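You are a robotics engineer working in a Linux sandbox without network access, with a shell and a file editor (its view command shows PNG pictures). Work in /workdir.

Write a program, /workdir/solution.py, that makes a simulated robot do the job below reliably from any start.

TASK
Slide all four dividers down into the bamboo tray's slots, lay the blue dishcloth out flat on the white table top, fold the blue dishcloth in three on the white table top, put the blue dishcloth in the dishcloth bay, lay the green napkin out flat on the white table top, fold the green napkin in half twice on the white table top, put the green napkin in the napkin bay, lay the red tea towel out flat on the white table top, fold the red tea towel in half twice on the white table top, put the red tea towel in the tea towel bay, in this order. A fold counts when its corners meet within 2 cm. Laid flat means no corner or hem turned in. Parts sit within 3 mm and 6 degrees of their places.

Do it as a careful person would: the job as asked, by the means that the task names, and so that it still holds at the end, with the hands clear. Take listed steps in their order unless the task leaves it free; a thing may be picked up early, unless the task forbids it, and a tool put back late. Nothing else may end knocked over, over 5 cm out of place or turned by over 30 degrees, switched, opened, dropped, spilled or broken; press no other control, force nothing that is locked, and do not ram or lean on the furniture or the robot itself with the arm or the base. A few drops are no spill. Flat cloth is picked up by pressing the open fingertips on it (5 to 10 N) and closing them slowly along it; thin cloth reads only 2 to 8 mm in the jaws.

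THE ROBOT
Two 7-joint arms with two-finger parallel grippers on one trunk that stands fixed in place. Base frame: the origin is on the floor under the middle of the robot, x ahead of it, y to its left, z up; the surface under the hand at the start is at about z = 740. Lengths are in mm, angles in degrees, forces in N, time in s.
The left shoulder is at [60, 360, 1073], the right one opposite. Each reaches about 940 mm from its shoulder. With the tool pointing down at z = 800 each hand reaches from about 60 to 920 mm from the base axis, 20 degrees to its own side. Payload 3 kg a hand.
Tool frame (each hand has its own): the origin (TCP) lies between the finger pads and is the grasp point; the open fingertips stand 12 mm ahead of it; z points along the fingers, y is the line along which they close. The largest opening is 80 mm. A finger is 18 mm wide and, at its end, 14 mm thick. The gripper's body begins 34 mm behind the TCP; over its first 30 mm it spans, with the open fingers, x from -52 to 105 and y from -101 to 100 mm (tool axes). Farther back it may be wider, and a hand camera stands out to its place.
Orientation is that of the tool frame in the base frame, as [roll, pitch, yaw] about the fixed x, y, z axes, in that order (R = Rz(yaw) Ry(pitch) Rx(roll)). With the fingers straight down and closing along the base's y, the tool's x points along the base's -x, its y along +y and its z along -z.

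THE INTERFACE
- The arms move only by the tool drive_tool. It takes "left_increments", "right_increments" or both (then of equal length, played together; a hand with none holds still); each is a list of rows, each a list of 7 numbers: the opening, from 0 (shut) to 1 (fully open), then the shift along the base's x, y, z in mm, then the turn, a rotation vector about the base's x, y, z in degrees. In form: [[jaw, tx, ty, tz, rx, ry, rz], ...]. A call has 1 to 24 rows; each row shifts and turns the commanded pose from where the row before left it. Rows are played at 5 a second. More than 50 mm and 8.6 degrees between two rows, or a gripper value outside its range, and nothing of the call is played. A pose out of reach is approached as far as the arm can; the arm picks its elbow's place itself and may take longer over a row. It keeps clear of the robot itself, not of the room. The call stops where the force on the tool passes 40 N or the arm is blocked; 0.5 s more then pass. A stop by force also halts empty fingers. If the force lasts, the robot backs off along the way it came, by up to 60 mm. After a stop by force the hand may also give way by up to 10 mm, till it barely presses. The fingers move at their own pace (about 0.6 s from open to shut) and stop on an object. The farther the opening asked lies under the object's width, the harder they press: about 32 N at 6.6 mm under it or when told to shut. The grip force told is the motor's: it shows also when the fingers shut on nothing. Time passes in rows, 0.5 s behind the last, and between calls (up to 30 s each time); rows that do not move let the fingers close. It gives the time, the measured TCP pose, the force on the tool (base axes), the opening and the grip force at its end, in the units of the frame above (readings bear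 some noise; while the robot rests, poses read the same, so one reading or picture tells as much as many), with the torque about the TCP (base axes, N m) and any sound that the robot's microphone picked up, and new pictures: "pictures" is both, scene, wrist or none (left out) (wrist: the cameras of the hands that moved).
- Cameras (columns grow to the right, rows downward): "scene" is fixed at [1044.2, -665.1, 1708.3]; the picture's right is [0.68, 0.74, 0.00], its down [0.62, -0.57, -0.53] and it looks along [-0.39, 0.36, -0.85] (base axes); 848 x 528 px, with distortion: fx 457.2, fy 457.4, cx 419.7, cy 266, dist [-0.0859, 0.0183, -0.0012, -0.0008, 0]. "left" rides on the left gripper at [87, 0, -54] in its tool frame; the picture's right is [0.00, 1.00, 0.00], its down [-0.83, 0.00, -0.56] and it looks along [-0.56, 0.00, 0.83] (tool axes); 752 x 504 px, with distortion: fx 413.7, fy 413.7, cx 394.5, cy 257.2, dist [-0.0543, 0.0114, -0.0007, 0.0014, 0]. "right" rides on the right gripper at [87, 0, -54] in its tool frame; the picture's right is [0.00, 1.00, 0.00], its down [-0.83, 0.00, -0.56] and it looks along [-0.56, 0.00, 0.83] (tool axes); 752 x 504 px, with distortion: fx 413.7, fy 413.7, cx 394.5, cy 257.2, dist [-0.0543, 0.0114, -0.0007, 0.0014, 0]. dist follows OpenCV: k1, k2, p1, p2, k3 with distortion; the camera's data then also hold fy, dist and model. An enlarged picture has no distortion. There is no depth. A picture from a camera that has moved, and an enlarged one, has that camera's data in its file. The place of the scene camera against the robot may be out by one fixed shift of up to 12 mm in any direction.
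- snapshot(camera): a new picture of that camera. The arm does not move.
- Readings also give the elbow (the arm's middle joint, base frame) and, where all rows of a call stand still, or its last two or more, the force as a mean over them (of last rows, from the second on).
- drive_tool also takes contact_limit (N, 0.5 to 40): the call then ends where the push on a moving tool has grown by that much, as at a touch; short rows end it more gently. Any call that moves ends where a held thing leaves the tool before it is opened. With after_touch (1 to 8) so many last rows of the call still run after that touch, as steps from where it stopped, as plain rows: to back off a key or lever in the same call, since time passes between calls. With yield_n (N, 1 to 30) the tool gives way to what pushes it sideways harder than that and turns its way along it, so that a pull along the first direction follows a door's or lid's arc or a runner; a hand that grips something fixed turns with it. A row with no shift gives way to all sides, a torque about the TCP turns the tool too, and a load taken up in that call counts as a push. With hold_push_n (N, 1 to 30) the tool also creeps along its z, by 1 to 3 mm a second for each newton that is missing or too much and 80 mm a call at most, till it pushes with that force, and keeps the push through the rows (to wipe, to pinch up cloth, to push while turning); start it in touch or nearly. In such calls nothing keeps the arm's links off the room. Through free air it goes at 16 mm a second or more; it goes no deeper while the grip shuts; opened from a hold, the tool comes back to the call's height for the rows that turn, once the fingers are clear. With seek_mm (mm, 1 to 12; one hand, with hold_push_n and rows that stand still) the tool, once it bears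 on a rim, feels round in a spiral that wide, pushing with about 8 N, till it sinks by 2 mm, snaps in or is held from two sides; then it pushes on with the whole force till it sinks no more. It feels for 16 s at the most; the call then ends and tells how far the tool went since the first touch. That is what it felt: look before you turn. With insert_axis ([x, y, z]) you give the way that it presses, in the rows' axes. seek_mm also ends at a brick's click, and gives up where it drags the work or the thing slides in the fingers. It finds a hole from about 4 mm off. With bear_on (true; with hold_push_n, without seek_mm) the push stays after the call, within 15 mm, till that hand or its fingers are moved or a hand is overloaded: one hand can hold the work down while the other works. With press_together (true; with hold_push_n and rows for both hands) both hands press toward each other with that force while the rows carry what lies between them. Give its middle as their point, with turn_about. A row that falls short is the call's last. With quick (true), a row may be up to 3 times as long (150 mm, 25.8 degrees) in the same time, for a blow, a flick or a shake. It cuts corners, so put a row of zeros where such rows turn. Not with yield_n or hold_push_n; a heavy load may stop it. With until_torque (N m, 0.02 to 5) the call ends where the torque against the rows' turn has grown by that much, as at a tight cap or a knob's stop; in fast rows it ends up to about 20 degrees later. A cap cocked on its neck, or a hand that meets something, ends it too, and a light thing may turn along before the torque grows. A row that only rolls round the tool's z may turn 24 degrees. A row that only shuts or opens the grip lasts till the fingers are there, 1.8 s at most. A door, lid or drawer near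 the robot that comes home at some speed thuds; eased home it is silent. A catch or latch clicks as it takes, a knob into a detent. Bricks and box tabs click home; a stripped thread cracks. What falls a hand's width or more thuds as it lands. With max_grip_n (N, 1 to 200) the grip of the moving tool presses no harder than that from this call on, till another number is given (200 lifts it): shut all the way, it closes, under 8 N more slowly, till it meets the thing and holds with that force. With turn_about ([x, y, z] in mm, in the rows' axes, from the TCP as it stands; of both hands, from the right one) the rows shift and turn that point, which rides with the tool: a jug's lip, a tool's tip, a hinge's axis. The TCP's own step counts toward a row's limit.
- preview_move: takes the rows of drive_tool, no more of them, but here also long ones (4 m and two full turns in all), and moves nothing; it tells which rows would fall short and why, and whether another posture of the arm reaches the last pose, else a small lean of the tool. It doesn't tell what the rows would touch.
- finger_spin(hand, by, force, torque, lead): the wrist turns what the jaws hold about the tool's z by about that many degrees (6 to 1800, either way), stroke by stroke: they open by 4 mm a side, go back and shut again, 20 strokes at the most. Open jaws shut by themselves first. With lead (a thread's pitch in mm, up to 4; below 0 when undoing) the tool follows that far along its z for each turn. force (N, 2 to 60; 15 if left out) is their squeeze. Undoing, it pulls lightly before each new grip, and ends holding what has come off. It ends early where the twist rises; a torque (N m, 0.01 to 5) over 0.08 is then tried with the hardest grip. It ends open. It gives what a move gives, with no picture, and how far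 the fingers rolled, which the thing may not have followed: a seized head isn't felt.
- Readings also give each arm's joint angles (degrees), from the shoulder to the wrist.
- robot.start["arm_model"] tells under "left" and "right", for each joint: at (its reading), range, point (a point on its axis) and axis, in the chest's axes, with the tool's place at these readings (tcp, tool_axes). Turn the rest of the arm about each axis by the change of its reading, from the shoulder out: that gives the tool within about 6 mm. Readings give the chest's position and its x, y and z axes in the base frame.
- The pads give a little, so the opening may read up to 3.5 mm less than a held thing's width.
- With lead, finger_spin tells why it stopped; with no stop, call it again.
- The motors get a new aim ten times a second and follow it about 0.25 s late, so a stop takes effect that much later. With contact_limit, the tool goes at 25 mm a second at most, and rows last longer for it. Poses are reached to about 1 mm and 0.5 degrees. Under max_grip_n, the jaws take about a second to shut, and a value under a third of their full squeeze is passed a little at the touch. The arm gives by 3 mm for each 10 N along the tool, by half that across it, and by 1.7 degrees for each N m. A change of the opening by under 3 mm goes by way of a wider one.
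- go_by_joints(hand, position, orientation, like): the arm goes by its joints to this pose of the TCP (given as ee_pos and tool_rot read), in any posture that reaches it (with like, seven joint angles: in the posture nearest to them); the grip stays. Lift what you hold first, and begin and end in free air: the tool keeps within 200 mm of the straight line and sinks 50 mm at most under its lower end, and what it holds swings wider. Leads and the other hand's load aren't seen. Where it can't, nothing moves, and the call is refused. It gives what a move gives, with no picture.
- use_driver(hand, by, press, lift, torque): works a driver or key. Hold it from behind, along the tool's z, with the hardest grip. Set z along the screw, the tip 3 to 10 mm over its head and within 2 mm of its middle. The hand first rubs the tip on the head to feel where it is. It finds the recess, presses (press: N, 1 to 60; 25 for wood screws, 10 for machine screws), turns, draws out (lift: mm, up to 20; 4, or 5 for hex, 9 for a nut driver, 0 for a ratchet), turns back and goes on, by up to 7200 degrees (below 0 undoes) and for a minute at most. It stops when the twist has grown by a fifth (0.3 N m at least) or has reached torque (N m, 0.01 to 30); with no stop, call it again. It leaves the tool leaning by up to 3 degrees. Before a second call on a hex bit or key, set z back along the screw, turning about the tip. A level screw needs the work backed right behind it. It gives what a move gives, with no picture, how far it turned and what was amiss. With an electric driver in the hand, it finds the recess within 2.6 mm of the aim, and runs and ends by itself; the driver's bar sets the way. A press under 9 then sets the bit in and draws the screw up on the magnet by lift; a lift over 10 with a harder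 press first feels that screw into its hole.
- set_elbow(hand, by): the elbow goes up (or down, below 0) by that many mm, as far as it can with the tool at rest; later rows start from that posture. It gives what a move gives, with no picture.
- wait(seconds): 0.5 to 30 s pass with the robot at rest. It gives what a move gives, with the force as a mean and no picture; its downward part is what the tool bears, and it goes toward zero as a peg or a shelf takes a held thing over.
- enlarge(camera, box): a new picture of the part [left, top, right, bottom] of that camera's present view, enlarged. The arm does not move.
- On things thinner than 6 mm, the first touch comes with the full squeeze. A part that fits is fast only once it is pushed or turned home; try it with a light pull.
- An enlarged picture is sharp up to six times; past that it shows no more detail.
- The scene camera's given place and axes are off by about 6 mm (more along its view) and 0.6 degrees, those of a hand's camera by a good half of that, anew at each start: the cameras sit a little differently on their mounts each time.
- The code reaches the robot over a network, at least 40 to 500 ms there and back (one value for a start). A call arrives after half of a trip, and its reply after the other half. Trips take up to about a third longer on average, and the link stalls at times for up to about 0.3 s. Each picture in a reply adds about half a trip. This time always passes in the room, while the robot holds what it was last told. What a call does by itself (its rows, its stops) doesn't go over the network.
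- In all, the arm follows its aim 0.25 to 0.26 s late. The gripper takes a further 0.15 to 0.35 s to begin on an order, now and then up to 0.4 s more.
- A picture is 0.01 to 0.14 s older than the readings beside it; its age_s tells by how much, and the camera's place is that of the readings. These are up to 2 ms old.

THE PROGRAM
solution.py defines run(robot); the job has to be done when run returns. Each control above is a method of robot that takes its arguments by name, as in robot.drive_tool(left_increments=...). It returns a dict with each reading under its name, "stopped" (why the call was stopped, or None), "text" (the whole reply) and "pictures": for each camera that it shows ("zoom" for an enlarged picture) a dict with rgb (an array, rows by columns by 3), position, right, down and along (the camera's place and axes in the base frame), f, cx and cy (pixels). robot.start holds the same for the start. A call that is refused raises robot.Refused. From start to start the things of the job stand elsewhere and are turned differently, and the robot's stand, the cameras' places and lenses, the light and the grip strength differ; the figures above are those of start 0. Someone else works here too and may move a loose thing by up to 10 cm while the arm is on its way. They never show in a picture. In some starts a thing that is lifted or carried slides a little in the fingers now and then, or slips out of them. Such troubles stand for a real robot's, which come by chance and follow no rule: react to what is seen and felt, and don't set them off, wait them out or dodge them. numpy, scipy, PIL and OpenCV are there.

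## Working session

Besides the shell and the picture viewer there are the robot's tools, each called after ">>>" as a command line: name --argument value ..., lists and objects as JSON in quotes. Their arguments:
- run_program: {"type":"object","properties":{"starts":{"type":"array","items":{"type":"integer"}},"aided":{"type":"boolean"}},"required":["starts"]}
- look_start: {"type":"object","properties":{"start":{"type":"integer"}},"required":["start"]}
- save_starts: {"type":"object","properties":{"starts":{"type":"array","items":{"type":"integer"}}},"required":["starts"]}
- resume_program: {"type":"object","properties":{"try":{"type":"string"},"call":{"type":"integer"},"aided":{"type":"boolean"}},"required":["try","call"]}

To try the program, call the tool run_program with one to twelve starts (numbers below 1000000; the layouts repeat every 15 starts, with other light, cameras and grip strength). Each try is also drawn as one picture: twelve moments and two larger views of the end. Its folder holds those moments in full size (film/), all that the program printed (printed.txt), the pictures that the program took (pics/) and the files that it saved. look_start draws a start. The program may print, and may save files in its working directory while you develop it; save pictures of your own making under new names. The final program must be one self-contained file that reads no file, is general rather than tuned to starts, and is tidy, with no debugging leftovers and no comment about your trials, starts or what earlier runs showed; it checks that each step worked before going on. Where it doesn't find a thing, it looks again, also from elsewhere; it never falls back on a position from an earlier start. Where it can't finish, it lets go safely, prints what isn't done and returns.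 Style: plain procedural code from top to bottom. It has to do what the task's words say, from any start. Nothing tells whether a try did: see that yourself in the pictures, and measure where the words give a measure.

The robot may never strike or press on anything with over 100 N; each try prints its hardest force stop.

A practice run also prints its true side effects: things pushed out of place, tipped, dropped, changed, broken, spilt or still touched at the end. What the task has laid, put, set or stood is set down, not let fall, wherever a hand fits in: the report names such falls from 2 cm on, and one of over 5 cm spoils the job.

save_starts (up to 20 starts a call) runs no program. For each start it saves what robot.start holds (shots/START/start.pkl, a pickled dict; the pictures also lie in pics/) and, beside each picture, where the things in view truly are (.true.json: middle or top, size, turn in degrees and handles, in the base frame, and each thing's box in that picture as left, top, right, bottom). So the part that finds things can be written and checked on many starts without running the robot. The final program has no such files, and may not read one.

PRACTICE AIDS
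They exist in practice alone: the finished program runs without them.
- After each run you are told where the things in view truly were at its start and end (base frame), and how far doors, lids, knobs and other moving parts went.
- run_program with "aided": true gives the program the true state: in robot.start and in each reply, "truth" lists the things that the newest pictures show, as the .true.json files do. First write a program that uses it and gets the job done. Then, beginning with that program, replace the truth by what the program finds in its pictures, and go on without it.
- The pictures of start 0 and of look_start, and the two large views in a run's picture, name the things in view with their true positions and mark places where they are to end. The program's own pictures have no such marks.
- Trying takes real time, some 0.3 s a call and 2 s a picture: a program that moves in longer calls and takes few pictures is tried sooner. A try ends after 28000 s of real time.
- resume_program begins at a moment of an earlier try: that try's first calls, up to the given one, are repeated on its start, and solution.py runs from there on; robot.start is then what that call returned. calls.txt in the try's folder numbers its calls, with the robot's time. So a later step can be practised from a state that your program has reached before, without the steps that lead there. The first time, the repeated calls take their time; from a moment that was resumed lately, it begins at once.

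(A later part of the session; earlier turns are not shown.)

>>> run_program --starts '[216,217,218,219,220,221,222,223,224,225,226,227]' --aided true

```text
start 216: the program ran to its end; ended at 852 s after 349 calls; force stops 3, the hardest at 40 N; side effects: none; picture: runs/042_start216/film.png
truly, at the start (base frame, mm): tray divider middle [546.0, -111.0, 760.0], turned -90.0 degrees; tray divider middle [592.0, -90.0, 760.0], turned -86.0 degrees; tray divider middle [672.0, -117.0, 760.0], turned 106.0 degrees; tray divider middle [787.0, -122.0, 760.0], turned 94.0 degrees; blue dishcloth middle [570.0, 202.0, 756.0]; white table top top [820.0, -100.0, 740.0], turned -90.0 degrees; dishcloth bay top [575.0, -455.0, 745.0], turned -90.0 degrees; green napkin middle [791.0, 194.0, 757.0]; napkin bay top [725.0, -455.0, 745.0], turned -90.0 degrees; red tea towel middle [682.0, 435.0, 761.0]; tea towel bay top [902.0, -455.0, 745.0], turned -90.0 degrees
truly, at the end (base frame, mm): tray divider middle [561.0, -676.0, 753.0], turned -178.0 degrees; tray divider middle [561.0, -721.0, 746.0], turned -169.0 degrees; tray divider middle [577.0, -680.0, 766.0], turned 1.0 degrees; tray divider middle [589.0, -633.0, 755.0], turned 0.0 degrees; blue dishcloth middle [571.0, -721.0, 785.0]; white table top top [820.0, -100.0, 740.0], turned -90.0 degrees; dishcloth bay top [576.0, -455.0, 745.0], turned -90.0 degrees; green napkin middle [701.0, 45.0, 744.0]; napkin bay top [726.0, -455.0, 745.0], turned -90.0 degrees; red tea towel middle [682.0, 435.0, 761.0]; tea towel bay top [902.0, -455.0, 745.0], turned -90.0 degrees

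start 217: the program ran to its end; ended at 892 s after 335 calls; force stops 2, the hardest at 40 N; side effects: none; picture: runs/042_start217/film.png
truly, at the start (base frame, mm): tray divider middle [542.0, -163.0, 760.0], turned -100.0 degrees; tray divider middle [637.0, -81.0, 760.0], turned -93.0 degrees; tray divider middle [835.0, -141.0, 760.0], turned -89.0 degrees; tray divider middle [715.0, -115.0, 760.0], turned -91.0 degrees; blue dishcloth middle [554.0, 134.0, 755.0]; white table top top [820.0, -150.0, 740.0], turned -90.0 degrees; dishcloth bay top [575.0, -505.0, 745.0], turned -90.0 degrees; green napkin middle [803.0, 166.0, 759.0]; napkin bay top [725.0, -505.0, 745.0], turned -90.0 degrees; red tea towel middle [648.0, 387.0, 761.0]; tea towel bay top [902.0, -505.0, 745.0], turned -90.0 degrees
truly, at the end (base frame, mm): tray divider middle [564.0, -706.0, 760.0], turned 178.0 degrees; tray divider middle [567.0, -737.0, 746.0], turned 178.0 degrees; tray divider middle [571.0, -755.0, 770.0], turned 176.0 degrees; tray divider middle [574.0, -748.0, 758.0], turned 178.0 degrees; blue dishcloth middle [557.0, -761.0, 787.0]; white table top top [820.0, -150.0, 740.0], turned -90.0 degrees; dishcloth bay top [576.0, -505.0, 745.0], turned -90.0 degrees; green napkin middle [723.0, -509.0, 749.0]; napkin bay top [726.0, -505.0, 745.0], turned -90.0 degrees; red tea towel middle [648.0, 387.0, 761.0]; tea towel bay top [902.0, -505.0, 745.0], turned -90.0 degrees; bamboo drawer tray middle [752.0, -505.0, 763.0], turned -90.0 degrees

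start 218: the program ran to its end; ended at 793 s after 280 calls; force stops 1, the hardest at 40 N; side effects: none; picture: runs/042_start218/film.png
truly, at the start (base frame, mm): tray divider middle [537.0, -195.0, 760.0], turned -102.0 degrees; tray divider middle [627.0, -202.0, 760.0], turned -96.0 degrees; tray divider middle [675.0, -210.0, 760.0], turned -90.0 degrees; tray divider middle [869.0, -225.0, 760.0], turned -109.0 degrees; blue dishcloth middle [570.0, 102.0, 756.0]; white table top top [820.0, -200.0, 740.0], turned -90.0 degrees; dishcloth bay top [575.0, -555.0, 745.0], turned -90.0 degrees; green napkin middle [791.0, 94.0, 757.0]; napkin bay top [725.0, -555.0, 745.0], turned -90.0 degrees; red tea towel middle [736.0, 334.0, 761.0]; tea towel bay top [902.0, -555.0, 745.0], turned -90.0 degrees; bamboo drawer tray middle [752.0, -555.0, 763.0], turned -90.0 degrees
truly, at the end (base frame, mm): tray divider middle [558.0, -733.0, 746.0], turned 180.0 degrees; tray divider middle [582.0, -773.0, 758.0], turned 170.0 degrees; tray divider middle [584.0, -759.0, 784.0], turned -180.0 degrees; blue dishcloth middle [533.0, -847.0, 767.0]; white table top top [820.0, -200.0, 740.0], turned -90.0 degrees; dishcloth bay top [576.0, -555.0, 745.0], turned -90.0 degrees; green napkin middle [704.0, -239.0, 756.0]; napkin bay top [726.0, -555.0, 745.0], turned -90.0 degrees; red tea towel middle [736.0, 334.0, 761.0]; tea towel bay top [902.0, -555.0, 745.0], turned -90.0 degrees

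start 219: the program ran to its end; ended at 794 s after 307 calls; force stops 1, the hardest at 40 N; side effects: wl napkin is still touched; picture: runs/042_start219/film.png
truly, at the start (base frame, mm): tray divider middle [658.0, -6.0, 760.0], turned 97.0 degrees; tray divider middle [600.0, -85.0, 760.0], turned -89.0 degrees; tray divider middle [865.0, -127.0, 760.0], turned 106.0 degrees; tray divider middle [730.0, -85.0, 760.0], turned -93.0 degrees; blue dishcloth middle [555.0, 194.0, 754.0]; white table top top [820.0, -100.0, 740.0], turned -90.0 degrees; dishcloth bay top [575.0, -455.0, 745.0], turned -90.0 degrees; green napkin middle [791.0, 194.0, 757.0]; napkin bay top [725.0, -455.0, 745.0], turned -90.0 degrees; red tea towel middle [705.0, 430.0, 760.0]; tea towel bay top [902.0, -455.0, 745.0], turned -90.0 degrees; bamboo drawer tray middle [752.0, -455.0, 763.0], turned -90.0 degrees
truly, at the end (base frame, mm): tray divider middle [561.0, -705.0, 746.0], turned 1.0 degrees; tray divider middle [574.0, -630.0, 759.0], turned 180.0 degrees; tray divider middle [582.0, -662.0, 762.0], turned 0.0 degrees; tray divider middle [580.0, -670.0, 752.0], turned -179.0 degrees; blue dishcloth middle [556.0, -703.0, 783.0]; white table top top [820.0, -100.0, 740.0], turned -90.0 degrees; dishcloth bay top [576.0, -455.0, 745.0], turned -90.0 degrees; green napkin middle [738.0, 64.0, 756.0]; napkin bay top [726.0, -455.0, 745.0], turned -90.0 degrees; red tea towel middle [705.0, 430.0, 760.0]; tea towel bay top [902.0, -455.0, 745.0], turned -90.0 degrees

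start 220: the program ran to its end; ended at 793 s after 300 calls; force stops 11, the hardest at 40 N; side effects: wl towel is still touched; picture: runs/042_start220/film.png
truly, at the start (base frame, mm): tray divider middle [531.0, -115.0, 760.0], turned 73.0 degrees; tray divider middle [626.0, -103.0, 760.0], turned -93.0 degrees; tray divider middle [681.0, -104.0, 760.0], turned -89.0 degrees; tray divider middle [745.0, -119.0, 760.0], turned 98.0 degrees; blue dishcloth middle [570.0, 202.0, 756.0]; white table top top [820.0, -100.0, 740.0], turned -90.0 degrees; dishcloth bay top [575.0, -455.0, 745.0], turned -90.0 degrees; green napkin middle [803.0, 169.0, 753.0]; napkin bay top [725.0, -455.0, 745.0], turned -90.0 degrees; red tea towel middle [734.0, 408.0, 758.0]; tea towel bay top [902.0, -455.0, 745.0], turned -90.0 degrees; bamboo drawer tray middle [752.0, -455.0, 763.0], turned -90.0 degrees
truly, at the end (base frame, mm): tray divider middle [561.0, -648.0, 760.0], turned -1.0 degrees; tray divider middle [574.0, -736.0, 746.0], turned -178.0 degrees; tray divider middle [589.0, -684.0, 758.0], turned 1.0 degrees; blue dishcloth middle [564.0, -717.0, 781.0]; white table top top [820.0, -100.0, 740.0], turned -90.0 degrees; green napkin middle [732.0, -718.0, 770.0]; napkin bay top [725.0, -455.0, 745.0], turned -90.0 degrees; red tea towel middle [728.0, 31.0, 754.0]; tea towel bay top [902.0, -455.0, 745.0], turned -90.0 degrees; bamboo drawer tray middle [752.0, -455.0, 763.0], turned -90.0 degrees

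start 221: the program ran to its end; ended at 756 s after 291 calls; force stops 5, the hardest at 45 N; side effects: wl divider2 on the floor; wl cloth on the floor; wl tray was pushed out of place; picture: runs/042_start221/film.png
truly, at the start (base frame, mm): tray divider middle [757.0, -124.0, 760.0], turned -69.0 degrees; tray divider middle [559.0, -124.0, 760.0], turned 106.0 degrees; tray divider middle [675.0, -110.0, 760.0], turned -90.0 degrees; tray divider middle [643.0, -96.0, 760.0], turned -91.0 degrees; blue dishcloth middle [570.0, 202.0, 756.0]; white table top top [820.0, -100.0, 740.0], turned -90.0 degrees; dishcloth bay top [575.0, -455.0, 745.0], turned -90.0 degrees; green napkin middle [791.0, 194.0, 757.0]; napkin bay top [725.0, -455.0, 745.0], turned -90.0 degrees; red tea towel middle [743.0, 432.0, 761.0]; tea towel bay top [902.0, -455.0, 745.0], turned -90.0 degrees; bamboo drawer tray middle [752.0, -455.0, 763.0], turned -90.0 degrees
truly, at the end (base frame, mm): tray divider middle [541.0, -772.0, 755.0], turned 178.0 degrees; tray divider middle [570.0, -723.0, 746.0], turned -2.0 degrees; tray divider middle [574.0, -749.0, 754.0], turned 178.0 degrees; white table top top [820.0, -100.0, 740.0], turned -90.0 degrees; dishcloth bay top [579.0, -544.0, 745.0], turned -92.0 degrees; green napkin middle [730.0, -341.0, 747.0]; napkin bay top [729.0, -550.0, 745.0], turned -92.0 degrees; red tea towel middle [743.0, 432.0, 761.0]; tea towel bay top [906.0, -556.0, 745.0], turned -92.0 degrees; bamboo drawer tray middle [756.0, -550.0, 763.0], turned -92.0 degrees

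start 222: the program ran to its end; ended at 793 s after 313 calls; force stops 2, the hardest at 40 N; side effects: wl napkin is still touched; picture: runs/042_start222/film.png
truly, at the start (base frame, mm): tray divider middle [561.0, -186.0, 760.0], turned -83.0 degrees; tray divider middle [617.0, -148.0, 760.0], turned -91.0 degrees; tray divider middle [664.0, -155.0, 760.0], turned -95.0 degrees; tray divider middle [851.0, -221.0, 760.0], turned -108.0 degrees; blue dishcloth middle [554.0, 93.0, 755.0]; white table top top [820.0, -200.0, 740.0], turned -90.0 degrees; dishcloth bay top [575.0, -555.0, 745.0], turned -90.0 degrees; green napkin middle [811.0, 87.0, 756.0]; napkin bay top [725.0, -555.0, 745.0], turned -90.0 degrees; red tea towel middle [661.0, 354.0, 760.0]; tea towel bay top [902.0, -555.0, 745.0], turned -90.0 degrees
truly, at the end (base frame, mm): tray divider middle [558.0, -763.0, 761.0], turned 177.0 degrees; tray divider middle [582.0, -738.0, 756.0], turned 177.0 degrees; tray divider middle [588.0, -855.0, 746.0], turned 171.0 degrees; tray divider middle [584.0, -843.0, 758.0], turned -161.0 degrees; blue dishcloth middle [572.0, -806.0, 776.0]; white table top top [820.0, -200.0, 740.0], turned -90.0 degrees; dishcloth bay top [576.0, -555.0, 745.0], turned -90.0 degrees; green napkin middle [725.0, -67.0, 747.0]; napkin bay top [726.0, -555.0, 745.0], turned -90.0 degrees; red tea towel middle [661.0, 354.0, 760.0]; tea towel bay top [902.0, -555.0, 745.0], turned -90.0 degrees

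start 223: the program ran to its end; ended at 893 s after 368 calls; force stops 2, the hardest at 40 N; side effects: wl divider2 on the floor; picture: runs/042_start223/film.png
truly, at the start (base frame, mm): tray divider middle [510.0, -120.0, 760.0], turned -90.0 degrees; tray divider middle [598.0, -109.0, 760.0], turned 68.0 degrees; tray divider middle [475.0, -126.0, 760.0], turned -92.0 degrees; tray divider middle [700.0, -131.0, 760.0], turned -91.0 degrees; blue dishcloth middle [585.0, 197.0, 755.0]; white table top top [820.0, -100.0, 740.0], turned -90.0 degrees; dishcloth bay top [575.0, -455.0, 745.0], turned -90.0 degrees; green napkin middle [835.0, 185.0, 758.0]; napkin bay top [725.0, -455.0, 745.0], turned -90.0 degrees; red tea towel middle [695.0, 436.0, 759.0]; tea towel bay top [902.0, -455.0, 745.0], turned -90.0 degrees; bamboo drawer tray middle [752.0, -455.0, 763.0], turned -90.0 degrees
truly, at the end (base frame, mm): tray divider middle [563.0, -674.0, 746.0], turned 177.0 degrees; tray divider middle [563.0, -637.0, 753.0], turned -1.0 degrees; tray divider middle [356.0, -133.0, 6.0], turned 175.0 degrees; tray divider middle [577.0, -634.0, 764.0], turned 179.0 degrees; blue dishcloth middle [548.0, -730.0, 764.0]; white table top top [820.0, -100.0, 740.0], turned -90.0 degrees; dishcloth bay top [576.0, -454.0, 745.0], turned -90.0 degrees; green napkin middle [711.0, 13.0, 745.0]; napkin bay top [726.0, -454.0, 745.0], turned -90.0 degrees; red tea towel middle [695.0, 436.0, 759.0]; tea towel bay top [902.0, -455.0, 745.0], turned -90.0 degrees; bamboo drawer tray middle [752.0, -455.0, 763.0], turned -90.0 degrees

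start 224: the program ran to its end; ended at 792 s after 289 calls; force stops 0; side effects: none; picture: runs/042_start224/film.png
truly, at the start (base frame, mm): tray divider middle [502.0, -123.0, 760.0], turned -88.0 degrees; tray divider middle [639.0, -80.0, 760.0], turned -67.0 degrees; tray divider middle [867.0, -73.0, 760.0], turned -89.0 degrees; tray divider middle [770.0, -101.0, 760.0], turned -83.0 degrees; blue dishcloth middle [570.0, 202.0, 756.0]; white table top top [820.0, -100.0, 740.0], turned -90.0 degrees; dishcloth bay top [575.0, -455.0, 745.0], turned -90.0 degrees; green napkin middle [816.0, 187.0, 756.0]; napkin bay top [725.0, -455.0, 745.0], turned -90.0 degrees; red tea towel middle [675.0, 426.0, 759.0]; tea towel bay top [902.0, -455.0, 745.0], turned -90.0 degrees; bamboo drawer tray middle [752.0, -455.0, 763.0], turned -90.0 degrees
truly, at the end (base frame, mm): tray divider middle [561.0, -689.0, 746.0], turned -180.0 degrees; tray divider middle [572.0, -643.0, 746.0], turned 180.0 degrees; tray divider middle [570.0, -640.0, 758.0], turned -179.0 degrees; tray divider middle [582.0, -692.0, 758.0], turned -180.0 degrees; blue dishcloth middle [567.0, -723.0, 779.0]; white table top top [820.0, -100.0, 740.0], turned -90.0 degrees; dishcloth bay top [576.0, -454.0, 745.0], turned -90.0 degrees; green napkin middle [628.0, 68.0, 746.0]; napkin bay top [726.0, -454.0, 745.0], turned -90.0 degrees; red tea towel middle [675.0, 426.0, 759.0]; tea towel bay top [902.0, -455.0, 745.0], turned -90.0 degrees; bamboo drawer tray middle [752.0, -454.0, 763.0], turned -90.0 degrees

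start 225: the program ran to its end; ended at 362 s after 143 calls; force stops 3, the hardest at 40 N; side effects: none; picture: runs/042_start225/film.png
truly, at the start (base frame, mm): tray divider middle [514.0, -163.0, 760.0], turned -85.0 degrees; tray divider middle [582.0, -229.0, 760.0], turned -83.0 degrees; tray divider middle [654.0, -225.0, 760.0], turned -91.0 degrees; tray divider middle [829.0, -235.0, 760.0], turned 128.0 degrees; blue dishcloth middle [560.0, 104.0, 755.0]; white table top top [820.0, -200.0, 740.0], turned -90.0 degrees; dishcloth bay top [575.0, -555.0, 745.0], turned -90.0 degrees; green napkin middle [815.0, 99.0, 756.0]; napkin bay top [725.0, -555.0, 745.0], turned -90.0 degrees; red tea towel middle [696.0, 326.0, 766.0]; tea towel bay top [902.0, -555.0, 745.0], turned -90.0 degrees; bamboo drawer tray middle [752.0, -555.0, 763.0], turned -90.0 degrees
truly, at the end (base frame, mm): tray divider middle [550.0, -769.0, 753.0], turned -179.0 degrees; tray divider middle [562.0, -803.0, 746.0], turned -178.0 degrees; tray divider middle [589.0, -734.0, 753.0], turned -180.0 degrees; tray divider middle [582.0, -777.0, 772.0], turned 7.0 degrees; blue dishcloth middle [563.0, -850.0, 768.0]; white table top top [820.0, -200.0, 740.0], turned -90.0 degrees; dishcloth bay top [576.0, -555.0, 745.0], turned -90.0 degrees; green napkin middle [732.0, -811.0, 766.0]; napkin bay top [726.0, -555.0, 745.0], turned -90.0 degrees; red tea towel middle [656.0, -51.0, 744.0]; tea towel bay top [902.0, -555.0, 745.0], turned -90.0 degrees; bamboo drawer tray middle [752.0, -555.0, 763.0], turned -90.0 degrees

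start 226: the program ran to its end; ended at 792 s after 325 calls; force stops 0; side effects: wl napkin is still touched; picture: runs/042_start226/film.png
truly, at the start (base frame, mm): tray divider middle [525.0, -196.0, 760.0], turned 85.0 degrees; tray divider middle [595.0, -228.0, 760.0], turned -86.0 degrees; tray divider middle [659.0, -128.0, 760.0], turned -90.0 degrees; tray divider middle [874.0, -220.0, 760.0], turned 86.0 degrees; blue dishcloth middle [569.0, 85.0, 755.0]; white table top top [820.0, -200.0, 740.0], turned -90.0 degrees; dishcloth bay top [575.0, -555.0, 745.0], turned -90.0 degrees; green napkin middle [833.0, 88.0, 758.0]; napkin bay top [725.0, -555.0, 745.0], turned -90.0 degrees; red tea towel middle [669.0, 342.0, 758.0]; tea towel bay top [902.0, -555.0, 745.0], turned -90.0 degrees
truly, at the end (base frame, mm): tray divider middle [561.0, -787.0, 746.0], turned -3.0 degrees; tray divider middle [569.0, -735.0, 746.0], turned 178.0 degrees; tray divider middle [577.0, -747.0, 758.0], turned 177.0 degrees; tray divider middle [577.0, -866.0, 746.0], turned -10.0 degrees; blue dishcloth middle [580.0, -807.0, 776.0]; white table top top [820.0, -200.0, 740.0], turned -90.0 degrees; dishcloth bay top [576.0, -554.0, 745.0], turned -90.0 degrees; green napkin middle [731.0, -77.0, 748.0]; napkin bay top [726.0, -555.0, 745.0], turned -90.0 degrees; red tea towel middle [669.0, 342.0, 758.0]; tea towel bay top [902.0, -555.0, 745.0], turned -90.0 degrees; bamboo drawer tray middle [752.0, -555.0, 763.0], turned -90.0 degrees

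start 227: the program ran to its end; ended at 794 s after 302 calls; force stops 0; side effects: wl napkin is still touched; picture: runs/042_start227/film.png
truly, at the start (base frame, mm): tray divider middle [552.0, -233.0, 760.0], turned -100.0 degrees; tray divider middle [643.0, -226.0, 760.0], turned -91.0 degrees; tray divider middle [706.0, -232.0, 760.0], turned -77.0 degrees; tray divider middle [844.0, -189.0, 760.0], turned 68.0 degrees; blue dishcloth middle [557.0, 93.0, 754.0]; white table top top [820.0, -200.0, 740.0], turned -90.0 degrees; dishcloth bay top [575.0, -555.0, 745.0], turned -90.0 degrees; green napkin middle [814.0, 87.0, 755.0]; napkin bay top [725.0, -555.0, 745.0], turned -90.0 degrees; red tea towel middle [684.0, 306.0, 759.0]; tea towel bay top [902.0, -555.0, 745.0], turned -90.0 degrees; bamboo drawer tray middle [752.0, -555.0, 763.0], turned -90.0 degrees
truly, at the end (base frame, mm): tray divider middle [559.0, -745.0, 746.0], turned 175.0 degrees; tray divider middle [596.0, -814.0, 746.0], turned -180.0 degrees; tray divider middle [577.0, -751.0, 758.0], turned -179.0 degrees; tray divider middle [591.0, -751.0, 784.0], turned 0.0 degrees; blue dishcloth middle [556.0, -811.0, 778.0]; white table top top [820.0, -200.0, 740.0], turned -90.0 degrees; dishcloth bay top [576.0, -555.0, 745.0], turned -90.0 degrees; green napkin middle [701.0, -167.0, 755.0]; napkin bay top [726.0, -555.0, 745.0], turned -90.0 degrees; red tea towel middle [684.0, 306.0, 759.0]; tea towel bay top [902.0, -555.0, 745.0], turned -90.0 degrees; bamboo drawer tray middle [752.0, -555.0, 763.0], turned -90.0 degrees
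```

```bash
cd /workdir && cp old/solution_041.py solution.py && for k in 216 217 218 219 220 221 222 223 224 225 226 227; do echo "== $k"; grep -E "VARIANT|ridge |resting|pushed|towed|CAUGHT|RESULT|NOT |> |Traceback|Error" runs/042_start$k/notes.txt | grep -v "crumpled >" | cut -c1-170; done
```

```text
== 216
[266 655] shot 24 flat > flat area 62053 at [618.4  66.1] [249.  252.2 247.  250. ] [4.  4.6]
[279 685] shot 25 flat > folded once area 30956 at [648.4  50.3] [122.1 255.1 123.4 252.3] [ 7.5 10.6]
[280 685] VARIANT ridge [50, 22, 22, 34]
[289 714] ridge 50 [3.1, 3.0] [-0.5  1.2 45. ] [-0.2  0.  33.7] None
[293 725] CAUGHT [458.7   4.3 765.1] [[-1.0, -0.1, -0.4], [-2.5, -0.3, 0.5]] stopped in row 2 (right hand): the force on the tool changed by as much as was asked; the 
[299 740] shot 26 folded once > folded area 15980 at [706.9  47.2] [126.8 124.8 131.  126.9] [5.5 8.7]
[300 740] VARIANT tow 3 32 74
[308 760] resting 791.6 [-177.7, 2.4, -83.4]
[309 764] pushed 778.0 0.0 None
[314 774] shot 27 folded > folded area 16217 at [706.   47.4] [124.5 127.2 129.  133. ] [6.2 9.1]
[315 774] VARIANT tow 3 32 74
[325 798] resting 785.8 [-177.4, 2.2, -83.5]
[326 801] pushed 772.5 0.0 None
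[331 812] shot 28 folded > folded area 16152 at [704.8  47.4] [124.2 126.7 129.4 133.1] [6.3 9.7]
[332 812] VARIANT tow 3 32 74
[342 836] resting 786.4 [-177.3, 2.4, -83.3]
[343 840] pushed 771.3 0.0 None
[348 851] shot 29 folded > folded area 16203 at [705.8  47.3] [124.6 127.2 129.  133. ] [5.8 9.1]
== 217
[78 218] shot 6 flat > folded once area 31858 at [648.   7.] [126.5 253.3 124.3 254.1] [6.5 9.8]
[79 218] VARIANT ridge [70, 28, 28, 48]
[89 247] ridge 70 [2.0, 0.0] [-1.7  1.8 65.5] [-1.7  0.  48.7] None
[95 259] ridge 56 [2.0, 0.0] [ 0.3 -0.8 55.7] [ 0.1 -0.1 26.4] None
[101 268] shot 7 folded once > folded once area 24378 at [634.7  28.9] [115.8 213.6 109.3 221.3] [12.1  6.7]
[102 268] VARIANT ridge [70, 28, 28, 48]
[111 293] ridge 70 [3.0, 0.0] [-0.4  0.5 65. ] [-1.1  0.5 47.9] None
[117 303] ridge 56 [3.0, 1.8] [ 0.4  0.3 56.7] [-0.3  0.1 25.1] None
[125 326] shot 8 folded once > crumpled area 14822 at [696.5   8.9] [143.4 114.3 135.8 107.2] [19.5 26.8]
[182 467] shot 14 flat > folded once area 30856 at [646.7   6.2] [122.5 257.7 123.8 246.1] [3.4 4.9]
[183 467] VARIANT ridge [62, 8, 40, 44]
[192 489] ridge 62 [3.0, 3.5] [ 0.1  0.8 57.8] [ 0.1  0.6 44.4] None
[196 499] CAUGHT [459.6 -44.2 765.2] [[-0.2, -0.1, 1.2], [-3.2, 0.3, -0.4]] stopped in row 2 (right hand): the force on the tool changed by as much as was asked; the 
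[202 514] shot 15 folded once > folded area 16227 at [691.6  -2.4] [129.9 121.3 128.4 131.3] [ 7.1 10.7]
[203 514] VARIANT tow 0 32 88
[208 529] resting 755.0 [180.0, -0.1, -82.9]
[209 532] pushed 755.0 2.9 None
[212 542] towed 2.9
[216 550] shot 16 folded > in its bay area 15918 at [ 722.7 -508.3] [126.1 123.7 128.7 126.8] [3.1 6. ]
[217 550] RESULT green napkin in its bay
[299 793] shot 27 flat > folded once area 31203 at [646.2   2.7] [121.7 254.3 124.5 253. ] [6.1 5.2]
[300 793] VARIANT ridge [50, 8, 8, 38]
[309 826] ridge 50 [3.0, 3.3] [-0.4 -0.  46.2] [-1.1  1.1 38.5] None
[313 836] CAUGHT [458.9 -44.3 765.6] [[-0.4, 0.7, 0.4], [-3.1, -0.2, -0.3]] stopped in row 2 (right hand): the force on the tool changed by as much as was asked; the 
[319 853] shot 28 folded once > folded area 16165 at [694.   -5.7] [130.9 123.4 128.9 126.9] [3.7 4.7]
[320 853] VARIANT tow 3 40 74
[326 869] resting 754.0 [177.1, 0.1, -81.5]
[327 872] pushed 754.3 2.7 None
[330 882] towed 2.5
[334 890] shot 29 folded > in its bay area 15891 at [ 726.2 -509.8] [124.  126.6 130.8 123.4] [6.2 8.4]
[335 890] RESULT green napkin in its bay
== 218
[119 303] shot 8 flat > folded once area 32078 at [652.3 -39.7] [128.8 257.7 121.5 256.2] [3.7 5.3]
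[120 303] VARIANT ridge [62, 8, 40, 44]
[129 326] ridge 62 [2.7, 3.1] [-1.9  0.2 56.9] [ 0.5 -0.  44.2] None
[133 335] CAUGHT [458.8 -95.7 765.2] [[0.1, 0.2, -0.8], [-3.0, 0.5, 0.0]] stopped in row 2 (right hand): the force on the tool changed by as much as was asked; the 
[139 351] shot 9 folded once > folded area 16372 at [691.5 -50.2] [137.9 117.5 127.5 131.8] [4.  5.4]
[140 351] VARIANT tow 0 32 88
[146 367] resting 754.8 [-180.0, 0.1, -80.4]
[147 370] pushed 754.9 0.0 None
[152 382] shot 10 folded > folded area 15561 at [687.1 -55.4] [145.2 119.1 121.1 119.3] [7.  9.6]
[153 382] VARIANT tow 0 32 88
[160 402] resting 754.7 [-179.9, -0.1, -73.3]
[161 406] pushed 754.8 1.3 None
[164 416] towed 1.3
[168 424] shot 11 folded > crumpled area 16594 at [ 763.5 -540.3] [126.3 127.7 127.  140.3] [10.5 13. ]
== 219
[142 344] shot 12 flat > folded once area 32042 at [642.  54.] [256.2 124.9 254.7 126.3] [6.7 9.9]
[143 344] VARIANT ridge [50, 8, 8, 38]
[152 369] ridge 50 [2.7, 3.5] [-0.8 -0.6 46. ] [ 0.1  0.2 38.3] None
[156 378] CAUGHT [458.9   6.2 765.8] [[-1.3, -0.2, 1.1], [-2.5, -0.3, -0.6]] stopped in row 2 (right hand): the force on the tool changed by as much as was asked; the 
[162 394] shot 13 folded once > folded area 16327 at [685.9  42.9] [131.6 120.4 130.2 131.5] [5.7 7.3]
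[163 394] VARIANT tow 0 32 74
[169 411] resting 755.0 [-179.8, 0.2, -82.0]
[170 414] pushed 754.9 2.9 None
[173 423] towed 2.9
[177 431] shot 14 folded > in its bay area 15869 at [ 727.9 -459.1] [123.4 125.1 130.1 125.2] [3.3 5.5]
[178 431] RESULT green napkin in its bay
== 220
== 221
[91 242] shot 7 flat > folded once area 32540 at [643.3  60.1] [126.7 259.3 126.5 256.1] [3.8 5. ]
[92 242] VARIANT ridge [70, 28, 28, 48]
[101 270] ridge 70 [2.6, 3.3] [-0.9  2.  66.8] [-0.7  0.6 47.9] None
[105 280] CAUGHT [458.8   4.5 764.7] [[-0.6, -0.3, 1.3], [-3.6, -0.7, 0.0]] stopped in row 2 (right hand): the force on the tool changed by as much as was asked; the 
[111 296] shot 8 folded once > folded area 15671 at [695.8  47.7] [132.  119.3 130.2 124.1] [6.8 9.7]
[112 296] VARIANT tow 3 40 88
[121 315] resting 778.7 [179.8, 0.7, -77.6]
[122 318] pushed 767.6 2.1 None
[125 329] towed 0.1
[129 337] shot 9 folded > in its bay area 16029 at [ 728.4 -438.2] [124.  125.3 128.7 130.6] [3.6 6. ]
[130 337] RESULT green napkin in its bay
[251 662] shot 21 flat > folded once area 30214 at [639.5  64.6] [260.2 129.3 249.7 114. ] [13.7 13.9]
[252 662] VARIANT ridge [62, 8, 40, 44]
[261 685] ridge 62 [2.6, 2.9] [-0.5  0.7 58.7] [-0.1 -0.5 44.1] None
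[265 696] CAUGHT [459.9   7.  765.6] [[-1.6, 0.2, 0.6], [-3.2, 0.5, -0.3]] stopped in row 2 (right hand): the force on the tool changed by as much as was asked; the 
[271 713] shot 22 folded once > folded area 16189 at [690.7  49.8] [140.4 125.9 123.3 123.1] [8.  9.1]
[272 713] VARIANT tow 3 40 74
[281 734] resting 770.0 [178.3, 0.9, -81.9]
[282 737] pushed 759.0 1.9 None
[285 746] towed 1.9
[290 755] shot 23 folded > crumpled area 13235 at [ 731.6 -328. ] [133.7 105.2 112.4 110.9] [ 9.8 10.1]
== 222
[102 259] shot 8 flat > folded once area 32934 at [643.9 -44.5] [125.2 264.8 128.1 255.9] [6.5 8.1]
[103 259] VARIANT ridge [62, 8, 40, 44]
[112 286] ridge 62 [2.9, 3.9] [-0.9  1.3 57.5] [ 0.8 -0.1 42.9] None
[120 308] shot 9 folded once > folded area 16837 at [687.8 -50.1] [132.8 119.1 131.  140.1] [5.9 7.2]
[121 308] VARIANT tow 3 40 74
[127 323] resting 753.9 [177.1, 0.1, -81.4]
[128 326] pushed 754.8 2.4 None
[131 335] towed 2.4
[135 342] shot 10 folded > in its bay area 16189 at [ 731.2 -554.7] [118.2 124.  150.1 124.6] [14.3 17.9]
[136 342] RESULT green napkin in its bay
== 223
[201 496] shot 17 flat > folded once area 31823 at [640.1  59.6] [123.4 256.7 126.2 253.3] [2.9 3.8]
[202 496] VARIANT ridge [50, 8, 8, 38]
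[211 520] ridge 50 [3.0, 2.8] [-0.   2.4 45.7] [ 0.4 -0.5 37.6] None
[215 529] CAUGHT [459.    3.6 764.9] [[-0.6, -0.1, 0.3], [-2.6, -1.1, -0.4]] stopped in row 2 (right hand): the force on the tool changed by as much as was asked; the 
[221 545] shot 18 folded once > folded area 16148 at [689.4  50.3] [144.4 119.4 125.8 123.3] [6.4 5.4]
[222 545] VARIANT tow 3 40 0
[231 567] resting 767.8 [178.1, 0.3, -86.6]
[232 570] pushed 760.8 3.4 None
[235 580] towed 3.3
[239 587] shot 19 folded > in its bay area 15531 at [ 731.5 -462.5] [127.4 122.2 122.5 128.3] [3.3 5.2]
[240 587] RESULT green napkin in its bay
[307 754] shot 26 flat > folded once area 31474 at [638.3  58.5] [267.6 126.1 249.4 120.9] [7.6 9.8]
[308 754] VARIANT ridge [50, 22, 22, 34]
[317 786] ridge 50 [2.3, 3.1] [-0.9  1.3 47.3] [ 0.3 -0.6 34. ] stopped in row 12 (right hand): the held thing left the tool; the commanded pose is now the measured one
[321 795] CAUGHT [459.6   4.5 767.9] [[-1.9, 0.2, 1.0], [-2.8, 0.2, 0.6]] stopped in row 2 (right hand): the force on the tool changed by as much as was asked; the 
[327 811] shot 27 folded once > folded area 16774 at [694.6  52.1] [146.  119.9 127.  130.6] [5.6 7.1]
[328 811] VARIANT tow 3 32 88
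[337 832] resting 776.9 [179.8, 1.7, -89.9]
[338 836] pushed 764.1 1.6 None
[343 841] towed 1.6
[348 852] shot 28 folded > folded area 16210 at [712.4  16.3] [148.4 122.2 130.8 113.7] [5.3 7.4]
[349 852] VARIANT tow 3 32 88
[356 873] resting 753.8 [177.1, 0.1, -114.8]
[357 876] pushed 753.9 1.8 None
[362 881] towed 1.8
[367 892] shot 29 folded > crumpled area 16612 at [715.3  10.8] [150.2 122.9 132.7 115.4] [5.6 7.8]
== 224
== 225
[121 308] shot 9 flat > folded once area 48577 at [667.8 -31.2] [133.  373.  127.2 377.8] [5.2 7.5]
[122 308] VARIANT ridge [70, 28, 28, 48]
[131 331] ridge 70 [3.9, 4.6] [-0.4  0.3 66. ] [-0.3  0.7 47.9] None
[135 341] CAUGHT [458.4 -94.4 764.9] [[-0.5, 1.3, 0.6], [-2.4, -0.9, -0.7]] stopped in row 2 (right hand): the force on the tool changed by as much as was asked; the 
[141 359] shot 10 folded once > folded area 25872 at [657.9 -47.4] [190.5 125.1 193.9 148.3] [ 9.5 14.9]
[142 359] VARIANT tow 3 32 88
[143 362] Traceback (most recent call last):
    note('RESULT', name, put_away(name)); state['refold'] = True
ValueError: max() iterable argument is empty
== 226
[81 199] shot 6 flat > folded once area 31952 at [645.9 -44.9] [127.4 251.5 127.7 251.1] [3.7 2.6]
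[82 199] VARIANT ridge [62, 8, 40, 44]
[91 224] ridge 62 [2.6, 3.2] [-0.5  0.7 57.5] [ 0.7 -0.1 44. ] None
[95 234] CAUGHT [458.8 -96.7 766.1] [[-1.5, 0.1, 0.5], [-1.7, -0.2, -0.2]] stopped in row 2 (right hand): the force on the tool changed by as much as was asked; the 
[101 251] shot 7 folded once > folded area 15938 at [695.  -51.9] [144.3 120.  127.4 116.5] [4.7 6.2]
[102 251] VARIANT tow 0 32 0
[107 265] resting 756.3 [-180.0, 0.0, -86.3]
[108 268] pushed 754.9 0.0 None
[113 279] shot 8 folded > folded area 15722 at [698.7 -52.5] [138.2 127.  123.2 117.8] [7.1 9.7]
[114 279] VARIANT tow 0 32 0
[120 296] resting 755.2 [-179.9, -0.2, -86.1]
[121 299] pushed 755.0 0.0 None
[126 310] shot 9 folded > folded area 15656 at [700.9 -54. ] [136.6 129.  122.6 116.9] [ 8.3 10.9]
[127 310] VARIANT tow 0 32 0
[134 328] resting 754.8 [179.9, -0.1, -85.4]
[135 331] pushed 755.0 0.1 None
[140 340] shot 10 folded > folded area 15668 at [704.7 -54.4] [137.2 129.6 122.2 116.8] [ 9.  12.2]
== 227
[89 228] shot 7 flat > folded once area 31662 at [640.1 -44.1] [256.  126.6 249.9 125.5] [10.6  8.5]
[90 228] VARIANT ridge [50, 8, 8, 38]
[99 263] ridge 50 [3.4, 3.2] [-0.3 -0.8 45.6] [-0.9 -0.6 38.2] None
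[103 272] CAUGHT [459.2 -93.4 766.1] [[-0.4, 0.4, 0.1], [-2.8, -1.2, 0.3]] stopped in row 2 (right hand): the force on the tool changed by as much as was asked; the 
[109 287] shot 8 folded once > folded area 16399 at [685.6 -57.5] [131.2 124.3 130.  128. ] [3.1 5.2]
[110 287] VARIANT tow 0 32 88
[116 299] resting 754.7 [-179.9, 0.2, -82.6]
[117 302] pushed 754.7 2.8 None
[120 311] towed 2.8
[124 318] shot 9 folded > in its bay area 15767 at [ 723.7 -556.6] [125.4 124.4 127.6 125.6] [1.5 2.3]
[125 318] RESULT green napkin in its bay
```

```bash
cd /workdir && cat tmp/ba.py; cat tmp/rg.py; cat tmp/fs2.py
```

```text
"""Before and after the tow."""
import sys,glob,re,cv2,numpy as np,os
ims=[]
def pic(f,text):
    im=cv2.imread(f) if os.path.exists(f) else np.zeros((200,300,3),np.uint8)
    im=cv2.resize(im,(330,221),interpolation=cv2.INTER_AREA); im=np.uint8(np.clip(im*(215/max(np.percentile(im,90),1)),0,255)); cv2.putText(im,text,(3,15),0,0.5,(255,0,0),2); return im
for d in sorted(sum([glob.glob('runs/%s_start*'%r) for r in sys.argv[2:]],[])):
    cloth='';z=None;push=''
    for l in open(d+'/notes.txt'):
        if 'CLOTH' in l: cloth=l
        m=re.search(r'watch towed (\d+)',l)
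        if m: z=int(m[1])
        if 'pushed' in l: push=' '.join(l.split()[3:5])
        m=re.search(r'shot (\d+) folded > (.*?) area',l)
        if m and sys.argv[1] in cloth:
            n=int(m[1]); ims+=[pic(d+'/c%02dt.png'%(n-1),d[-3:]+' '+push),pic(d+'/c%02dt.png'%n,m[2])]
print(len(ims)//2); ims=ims[:48]
while len(ims)%6: ims.append(ims[0]*0)
cv2.imwrite('tmp/m.png',np.vstack([np.hstack(ims[i:i+6]) for i in range(0,len(ims),6)]))
import sys,glob,re
for d in sorted(sum([glob.glob('runs/%s_start*'%r) for r in sys.argv[2:]],[])):
    cloth='';buf=[]
    for l in open(d+'/notes.txt'):
        if 'CLOTH' in l: cloth=l
        if sys.argv[1] not in cloth: continue
        if re.search(r'\] (ridge|down|NOT)',l): buf.append(l.strip()[:130])
        m=re.search(r'shot (\d+) (.*? > .*?) area \d+ at \[.*?\] \[(.*?)\] \[(.*?)\]',l)
        if m:
            if m[2].startswith('folded once'):
                print(d[5:8],d[-3:],'#'+m[1],m[2],[round(float(x)) for x in m[3].split()],' prev',prev); [print('       ',b) for b in buf]
            prev=[round(float(x)) for x in m[3].split()]; buf=[]
"""Close-ups of the shots whose tag matches a pattern, for one cloth."""
import sys,glob,re,cv2,numpy as np,os
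ims=[]
for d in sorted(glob.glob('runs/%s_start*'%sys.argv[1])):
    cloth=''
    for l in open(d+'/notes.txt'):
        if 'CLOTH' in l: cloth=l
        m=re.search(r'shot (\d+) (%s) area \d+ at \[.*?\] \[(.*?)\] \[(.*?)\]'%sys.argv[3],l)
        if not m or sys.argv[2] not in cloth: continue
        f=d+'/c%02dt.png'%int(m[1])
        if not os.path.exists(f): f=d+'/f%02d.png'%int(m[1])
        im=cv2.resize(cv2.imread(f),(450,302),interpolation=cv2.INTER_AREA)
        g=m.groups()
        cv2.putText(im,'%s #%s %s %s'%(d[-3:],m[1],np.array(g[-2].split(),float).round().astype(int),np.array(g[-1].split(),float).round().astype(int)),(3,15),0,0.5,(255,0,0),2)
        cv2.putText(im,m[2],(3,295),0,0.5,(0,0,255),2)
        ims.append(im)
o=int(sys.argv[4]) if len(sys.argv)>4 else 0
print(len(ims)); ims=ims[o:o+24]
while len(ims)%4: ims.append(ims[0]*0)
cv2.imwrite('tmp/m.png',np.vstack([np.hstack(ims[i:i+4]) for i in range(0,len(ims),4)]))
```

```bash
cd /workdir && python3 tmp/ba.py green 042 && cp tmp/m.png tmp/m1.png; grep -A14 Traceback runs/042_start225/notes.txt | cut -c1-200; cat src/f_handling.py
```

```text
18
[143 362] Traceback (most recent call last):
  File "solution.py", line 54, in run
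    note('RESULT', name, put_away(name)); state['refold'] = True
                         ~~~~~~~~^^^^^^
  File "/workdir/src/h_folding.py", line 218, in put_away
    put_in_bay(name, near)
    ~~~~~~~~~~^^^^^^^^^^^^
  File "solution.py", line 29, in put_in_bay
    return plain_bay(*a)
  File "/workdir/src/h_folding.py", line 170, in put_in_bay
    slide_tray(state["tray"] - [bay_place(name)[0] - FARTHEST_BAY, 0, 0, 0, 0, 0])
    ~~~~~~~~~~^^^^^^^^^^^^^^^^^^^^^^^^^^^^^^^^^^^^^^^^^^^^^^^^^^^^^^^^^^^^^^^^^^^^
  File "/workdir/src/d_dividers.py", line 80, in slide_tray
    n = max(state["filled"], key=ease)
ValueError: max() iterable argument is empty


# ---------------------------------------------------------------- handling cloth

SIDE = {"left": 1, "right": -1}
OTHER = {"left": "right", "right": "left"}


def work_place(x, y=0.0):
    """A point of the table, with y counted from the line beside the tray on which the cloths are worked."""
    return np.array([x, np.clip(state["home"][1] + 505, -60, 60) + y, TABLE])


def reaching(hand, p, R):
    """The orientation R, leaning out no more than it must for the hand to reach p."""
    axis = heading(bearing(np.asarray(p) - SHOULDER[hand]) - 90)
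    leans = np.arange(0, 71, 2.0)
    margins = [reach_margin(hand, p, turn(axis, lean) @ R) for lean in leans]
    return turn(axis, leans[np.argmax(np.minimum(margins, 8))]) @ R


def carry(hand, p, R, **pace):
    return way(hand, p, reaching(hand, p, R), **pace)


def has_cloth(hand):
    return aim(hand)[2] < 0.1 and 0.8 < opening(hand) < 40


def both_hold():
    return all(map(has_cloth, HANDS))


def bring(*ways):
    """Carry a cloth along the waypoints with both hands. Gives whether they got there and still hold it."""
    if both_hold():
        go(*ways)
    return both_hold() and all(np.linalg.norm(position(hand) - ways[-1][hand][0]) < 25 for hand in HANDS)


def see_cloth(name, near, height):
    """Look down on a cloth till all of it shows. Gives its outline, and where the picture cuts that off."""
    for _ in range(3):
        hand = "left" if near[1] > 0 else "right"
        back, level = (0, TABLE + 9) if inside_tray(near) else (0.15 * height, TABLE + 2)
        view = look(hand, near - [back, 0, 0], height, -180 * SIDE[hand], park(OTHER[hand]))
        outline, cut = outline_of(view, name, level)
        if outline is None or not cut.any():
            break
        near, height = at((outline.min(0) + outline.max(0)) / 2, TABLE), height + 40
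    return outline, cut


def find_cloth(name, near, height=480):
    """As see_cloth, but a cloth that isn't there is sought all over the table. The outline is None if it is nowhere."""
    outline, cut = see_cloth(name, near, height)
    for place in (work_place(680, 300), work_place(680, -100), at(state["tray"], TABLE), work_place(900, 100)):
        if outline is None:
            outline, cut = see_cloth(name, place, 540)
    return outline, cut


def over(spot, R, height=0.0):
    """Where the TCP is when the fingertips' lowest edge stands this high over cloth at the spot."""
    edge = FINGERTIP * R[:, 2] - 9 * R[:, 0] * np.clip(R[2, 0] * 8, -1, 1)
    return at(spot, TABLE + 3 + height) - edge


def leaning(hand, spot, yaw, lean=0.0, most=24):
    """The orientation for a pinch, leaning only so that both fingertips stay level; None where the spot is out of reach."""
    for change in sorted(range(-50, 19, 2), key=abs):
        R = tool(yaw, lean + change, yaw)
        if -most <= lean + change <= 23 and reach_margin(hand, over(spot, R, 28), R) > 2:
            return R
    return None


def press_on(poses, gaps, force):
    """Set the fingertips down on the cloth; poses gives each hand's spot and orientation. Gives whether they got there."""
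    def above(height, **pace):
        return both(*[way(hand, over(spot, R, height), R, **pace) for hand, (spot, R) in poses.items()])

    for hand in poses:
        unwind(hand)
    go(both(*[carry(hand, over(spot, R, 80), R, jaw=gaps[hand], speed=450) for hand, (spot, R) in poses.items()],
            *[park(hand) for hand in HANDS if hand not in poses and not has_cloth(hand)]))
    if any(inside_tray(spot, 40) for spot, _ in poses.values()):
        go(above(9, speed=25), contact_limit=4)
    else:
        go(above(28, speed=140), above(6, speed=60))
    if any(np.linalg.norm((position(hand) - over(spot, R))[:2]) > 10 for hand, (spot, R) in poses.items()):
        note("press_on missed", [position(hand) - over(spot, R) for hand, (spot, R) in poses.items()])
        return False
    for _ in range(3):
        go(both(*[way(hand, rows=5) for hand in poses]), hold_push_n=force)
        if all(state["reply"][hand + "_force"][2] > force / 3 for hand in poses):
            break
    return True


def pinch(poses, gaps, force=7):
    """Press the open fingertips on the cloth and close them slowly along it. Gives whether every hand got hold."""
    if press_on(poses, gaps, force):
        for _ in range(3):
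            if not go(both(*[way(hand, jaw=0, rows=3) for hand in poses]), hold_push_n=force)["stopped"]:
                break
    note("pinch", {h: (gaps[h], position(h)[2], opening(h)) for h in poses})
    return all(map(has_cloth, poses))


def rise(hands, height=70):
    go(both(*[carry(hand, aim(hand)[0] + height * UP, aim(hand)[1], speed=200) for hand in hands]))


def let_go(hands, gap=60):
    if hands:
        go(both(*[way(hand, jaw=gap) for hand in hands]))
        rise(hands)


def release(hands, outward, gap):
    """Undo a pinch: the finger on the cloth's side stays where it is while the other one opens toward the bearing."""
    shifts = {hand: at(aim(hand)[1][:, 1] * (aim(hand)[1][:, 1] @ heading(outward)), 0) for hand in hands}
    if go(both(*[way(hand, aim(hand)[0] + shifts[hand] * gap / 2, jaw=gap, rows=5) for hand in hands]),
          both(*[way(hand, rows=2) for hand in hands]))["stopped"]:
        go(both(*[way(hand, jaw=gap) for hand in hands]))
    rise(hands, 90)


def set_down_cloth():
    """Bring whatever cloth is still held well over the table, lower it, and let go with both hands."""
    for _ in range(3):
        held = [hand for hand in HANDS if has_cloth(hand)]
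        nearest = min((position(hand)[0] for hand in held), default=np.inf)
        if nearest < state["edge"] + 90:
            rise(held, 70)
            inward = [state["edge"] + 230 - nearest, 0, 0]
            go(both(*[carry(hand, aim(hand)[0] + inward, aim(hand)[1], speed=150) if hand in held else park(hand) for hand in HANDS]))
    if held:
        floor = TABLE + 35 + TRAY_RIM * any(inside_tray(aim(hand)[0], 110) for hand in held)
        go(both(*[carry(hand, at(aim(hand)[0], min(floor, aim(hand)[0][2])), aim(hand)[1], speed=150) for hand in held]))
    let_go(HANDS)


def take_heap(outline, near):
    """Pinch a cloth near a point, well within its outline and clear of the tray's walls. Gives the hand that holds it, or None."""
    points, depths = inner_points(outline)
    walls = distance_to(tray_shape()[1:], state["tray"], points + 30 * UP)
    merit = (np.minimum(depths, 40) - 3 * np.maximum(42 - walls, 0) - 3 * np.maximum(state["edge"] + 45 - points[:, 0], 0)
             - np.linalg.norm(points - near, axis=1) / 6)
    merits = {hand: merit - np.maximum(np.linalg.norm((points - SHOULDER[hand])[:, :2], axis=1) - 700, 0) ** 2 / 1000
              - 100 * (hand == "left") * inside_tray(points, 100) for hand in HANDS}
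    hand = max(HANDS, key=lambda h: merits[h].max())
    spot = points[merits[hand].argmax()]
    gap = 70 if walls[merits[hand].argmax()] > 65 else 44
    R = leaning(hand, spot, bearing(spot - SHOULDER[hand]) - 180 * SIDE[hand], most=34)
    if R is not None and pinch({hand: (spot, R)}, {hand: gap}):
        return hand
    let_go([hand], gap)
    return None


def clear_work_area(first):
    """Move aside those of the later cloths that lie where this one is to be spread out."""
    later = itertools.takewhile(lambda name: name != first, reversed(CLOTHS))
    for name, aside in zip(later, (work_place(670, 430), work_place(880, 350))):
        near = work_place(750, 250)
        for _ in range(3):
            outline, _ = find_cloth(name, near)
            if outline is None or outline[:, 1].min() > work_place(0, 235)[1] - 40 * (outline[:, 0].min() > 790):
                break
            shot("aside " + name, outline)
            near = middle_of(outline)
            hand = take_heap(outline, near)
            if hand:
                R, height = aim(hand)[1], TABLE + 0.75 * CLOTHS[name]["sides"][1]
                goal = aside if hand == "left" else work_place(680, 50)
                go(carry(hand, at(aim(hand)[0], height), R), carry(hand, at(goal, height), R), way(hand, rows=2),
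                   carry(hand, at(goal, TABLE + 45), R, speed=150))
                near = at(position(hand), TABLE)
                set_down_cloth()


def hem_leans(axis, span):
    """The yaw and lean of each hand at a hem that runs from the right one to the left one; close together, they lean apart."""
    room = np.interp(wrap(axis - 90) + 90, [-15, 0, 45, 90, 135, 180], [330, 285, 180, 190, 195, 320])
    lean = np.clip((room - span) / 6, 0, 17)
    return {hand: (axis - 90 - 90 * SIDE[hand], lean * (1 - 0.3 * SIDE[hand] * heading(axis)[0])) for hand in HANDS}


def hold(span, middle, height, axis, **pace):
    """The waypoint at which a held hem lies along this axis, this high over the place of its middle."""
    ways = []
    for hand, (yaw, lean) in hem_leans(axis, span).items():
        R = tool(yaw, lean, yaw)
        ways.append(carry(hand, over(middle + SIDE[hand] * span / 2 * heading(axis), R, height), R, **pace))
    return both(*ways)


def swing(span, first, last, **pace):
    """Waypoints that take a held hem in small turns from one (middle, height, axis) to another."""
    count = max(math.ceil(abs(last[2] - first[2]) / 15), 1)
    return [hold(span, *[a + (b - a) * k / count for a, b in zip(first, last)], **pace) for k in range(count + 1)]


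def axis_from(right, left):
    return wrap(bearing(left - right) - 90) + 90


def grip_across(corners, share):
    """The poses for pinching a cloth at its left and right side, this share of the way along it; None if out of reach."""
    right, left = corners[0] + share * (corners[1] - corners[0]), corners[3] + share * (corners[2] - corners[3])
    axis = axis_from(right, left)
    spots = {"left": at(left - 11 * heading(axis), TABLE), "right": at(right + 11 * heading(axis), TABLE)}
    leans = hem_leans(axis, np.linalg.norm(spots["left"] - spots["right"]))
    poses = {hand: (spot, leaning(hand, spot, *leans[hand], most=36)) for hand, spot in spots.items()}
    return poses if -15 < axis < 195 and all(R is not None for _, R in poses.values()) else None


def fingertips(hand):
    """The spot of the table over which the fingertips' lowest edge stands, at that edge's height over a cloth."""
    return position(hand) - over([0, 0], orientation(hand)) + TABLE * UP


def unpinch(hands, gap):
    """Open the fingers along the cloth, which pushes back what they have gathered."""
    go(both(*[way(hand, jaw=gap, rows=5) for hand in hands]), hold_push_n=5)
    rise(hands)


def take_across(poses, gap, force):
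    """Pinch with both hands and try the hold. Gives the span, the middle and the axis of the line between them, or None."""
    if not poses:
        return None
    if pinch(poses, dict.fromkeys(HANDS, gap), force):
        left, right = (at(fingertips(hand), TABLE) for hand in HANDS)
        rise(HANDS, 10)
        note("across", [opening(h) for h in HANDS], left - poses["left"][0], right - poses["right"][0], [state["reply"][h + "_force"] for h in HANDS])
        if both_hold():
            return np.linalg.norm(left - right) + 1, (left + right) / 2, axis_from(right, left)
        rise(HANDS, -8)
    unpinch(HANDS, gap)
    return None
```

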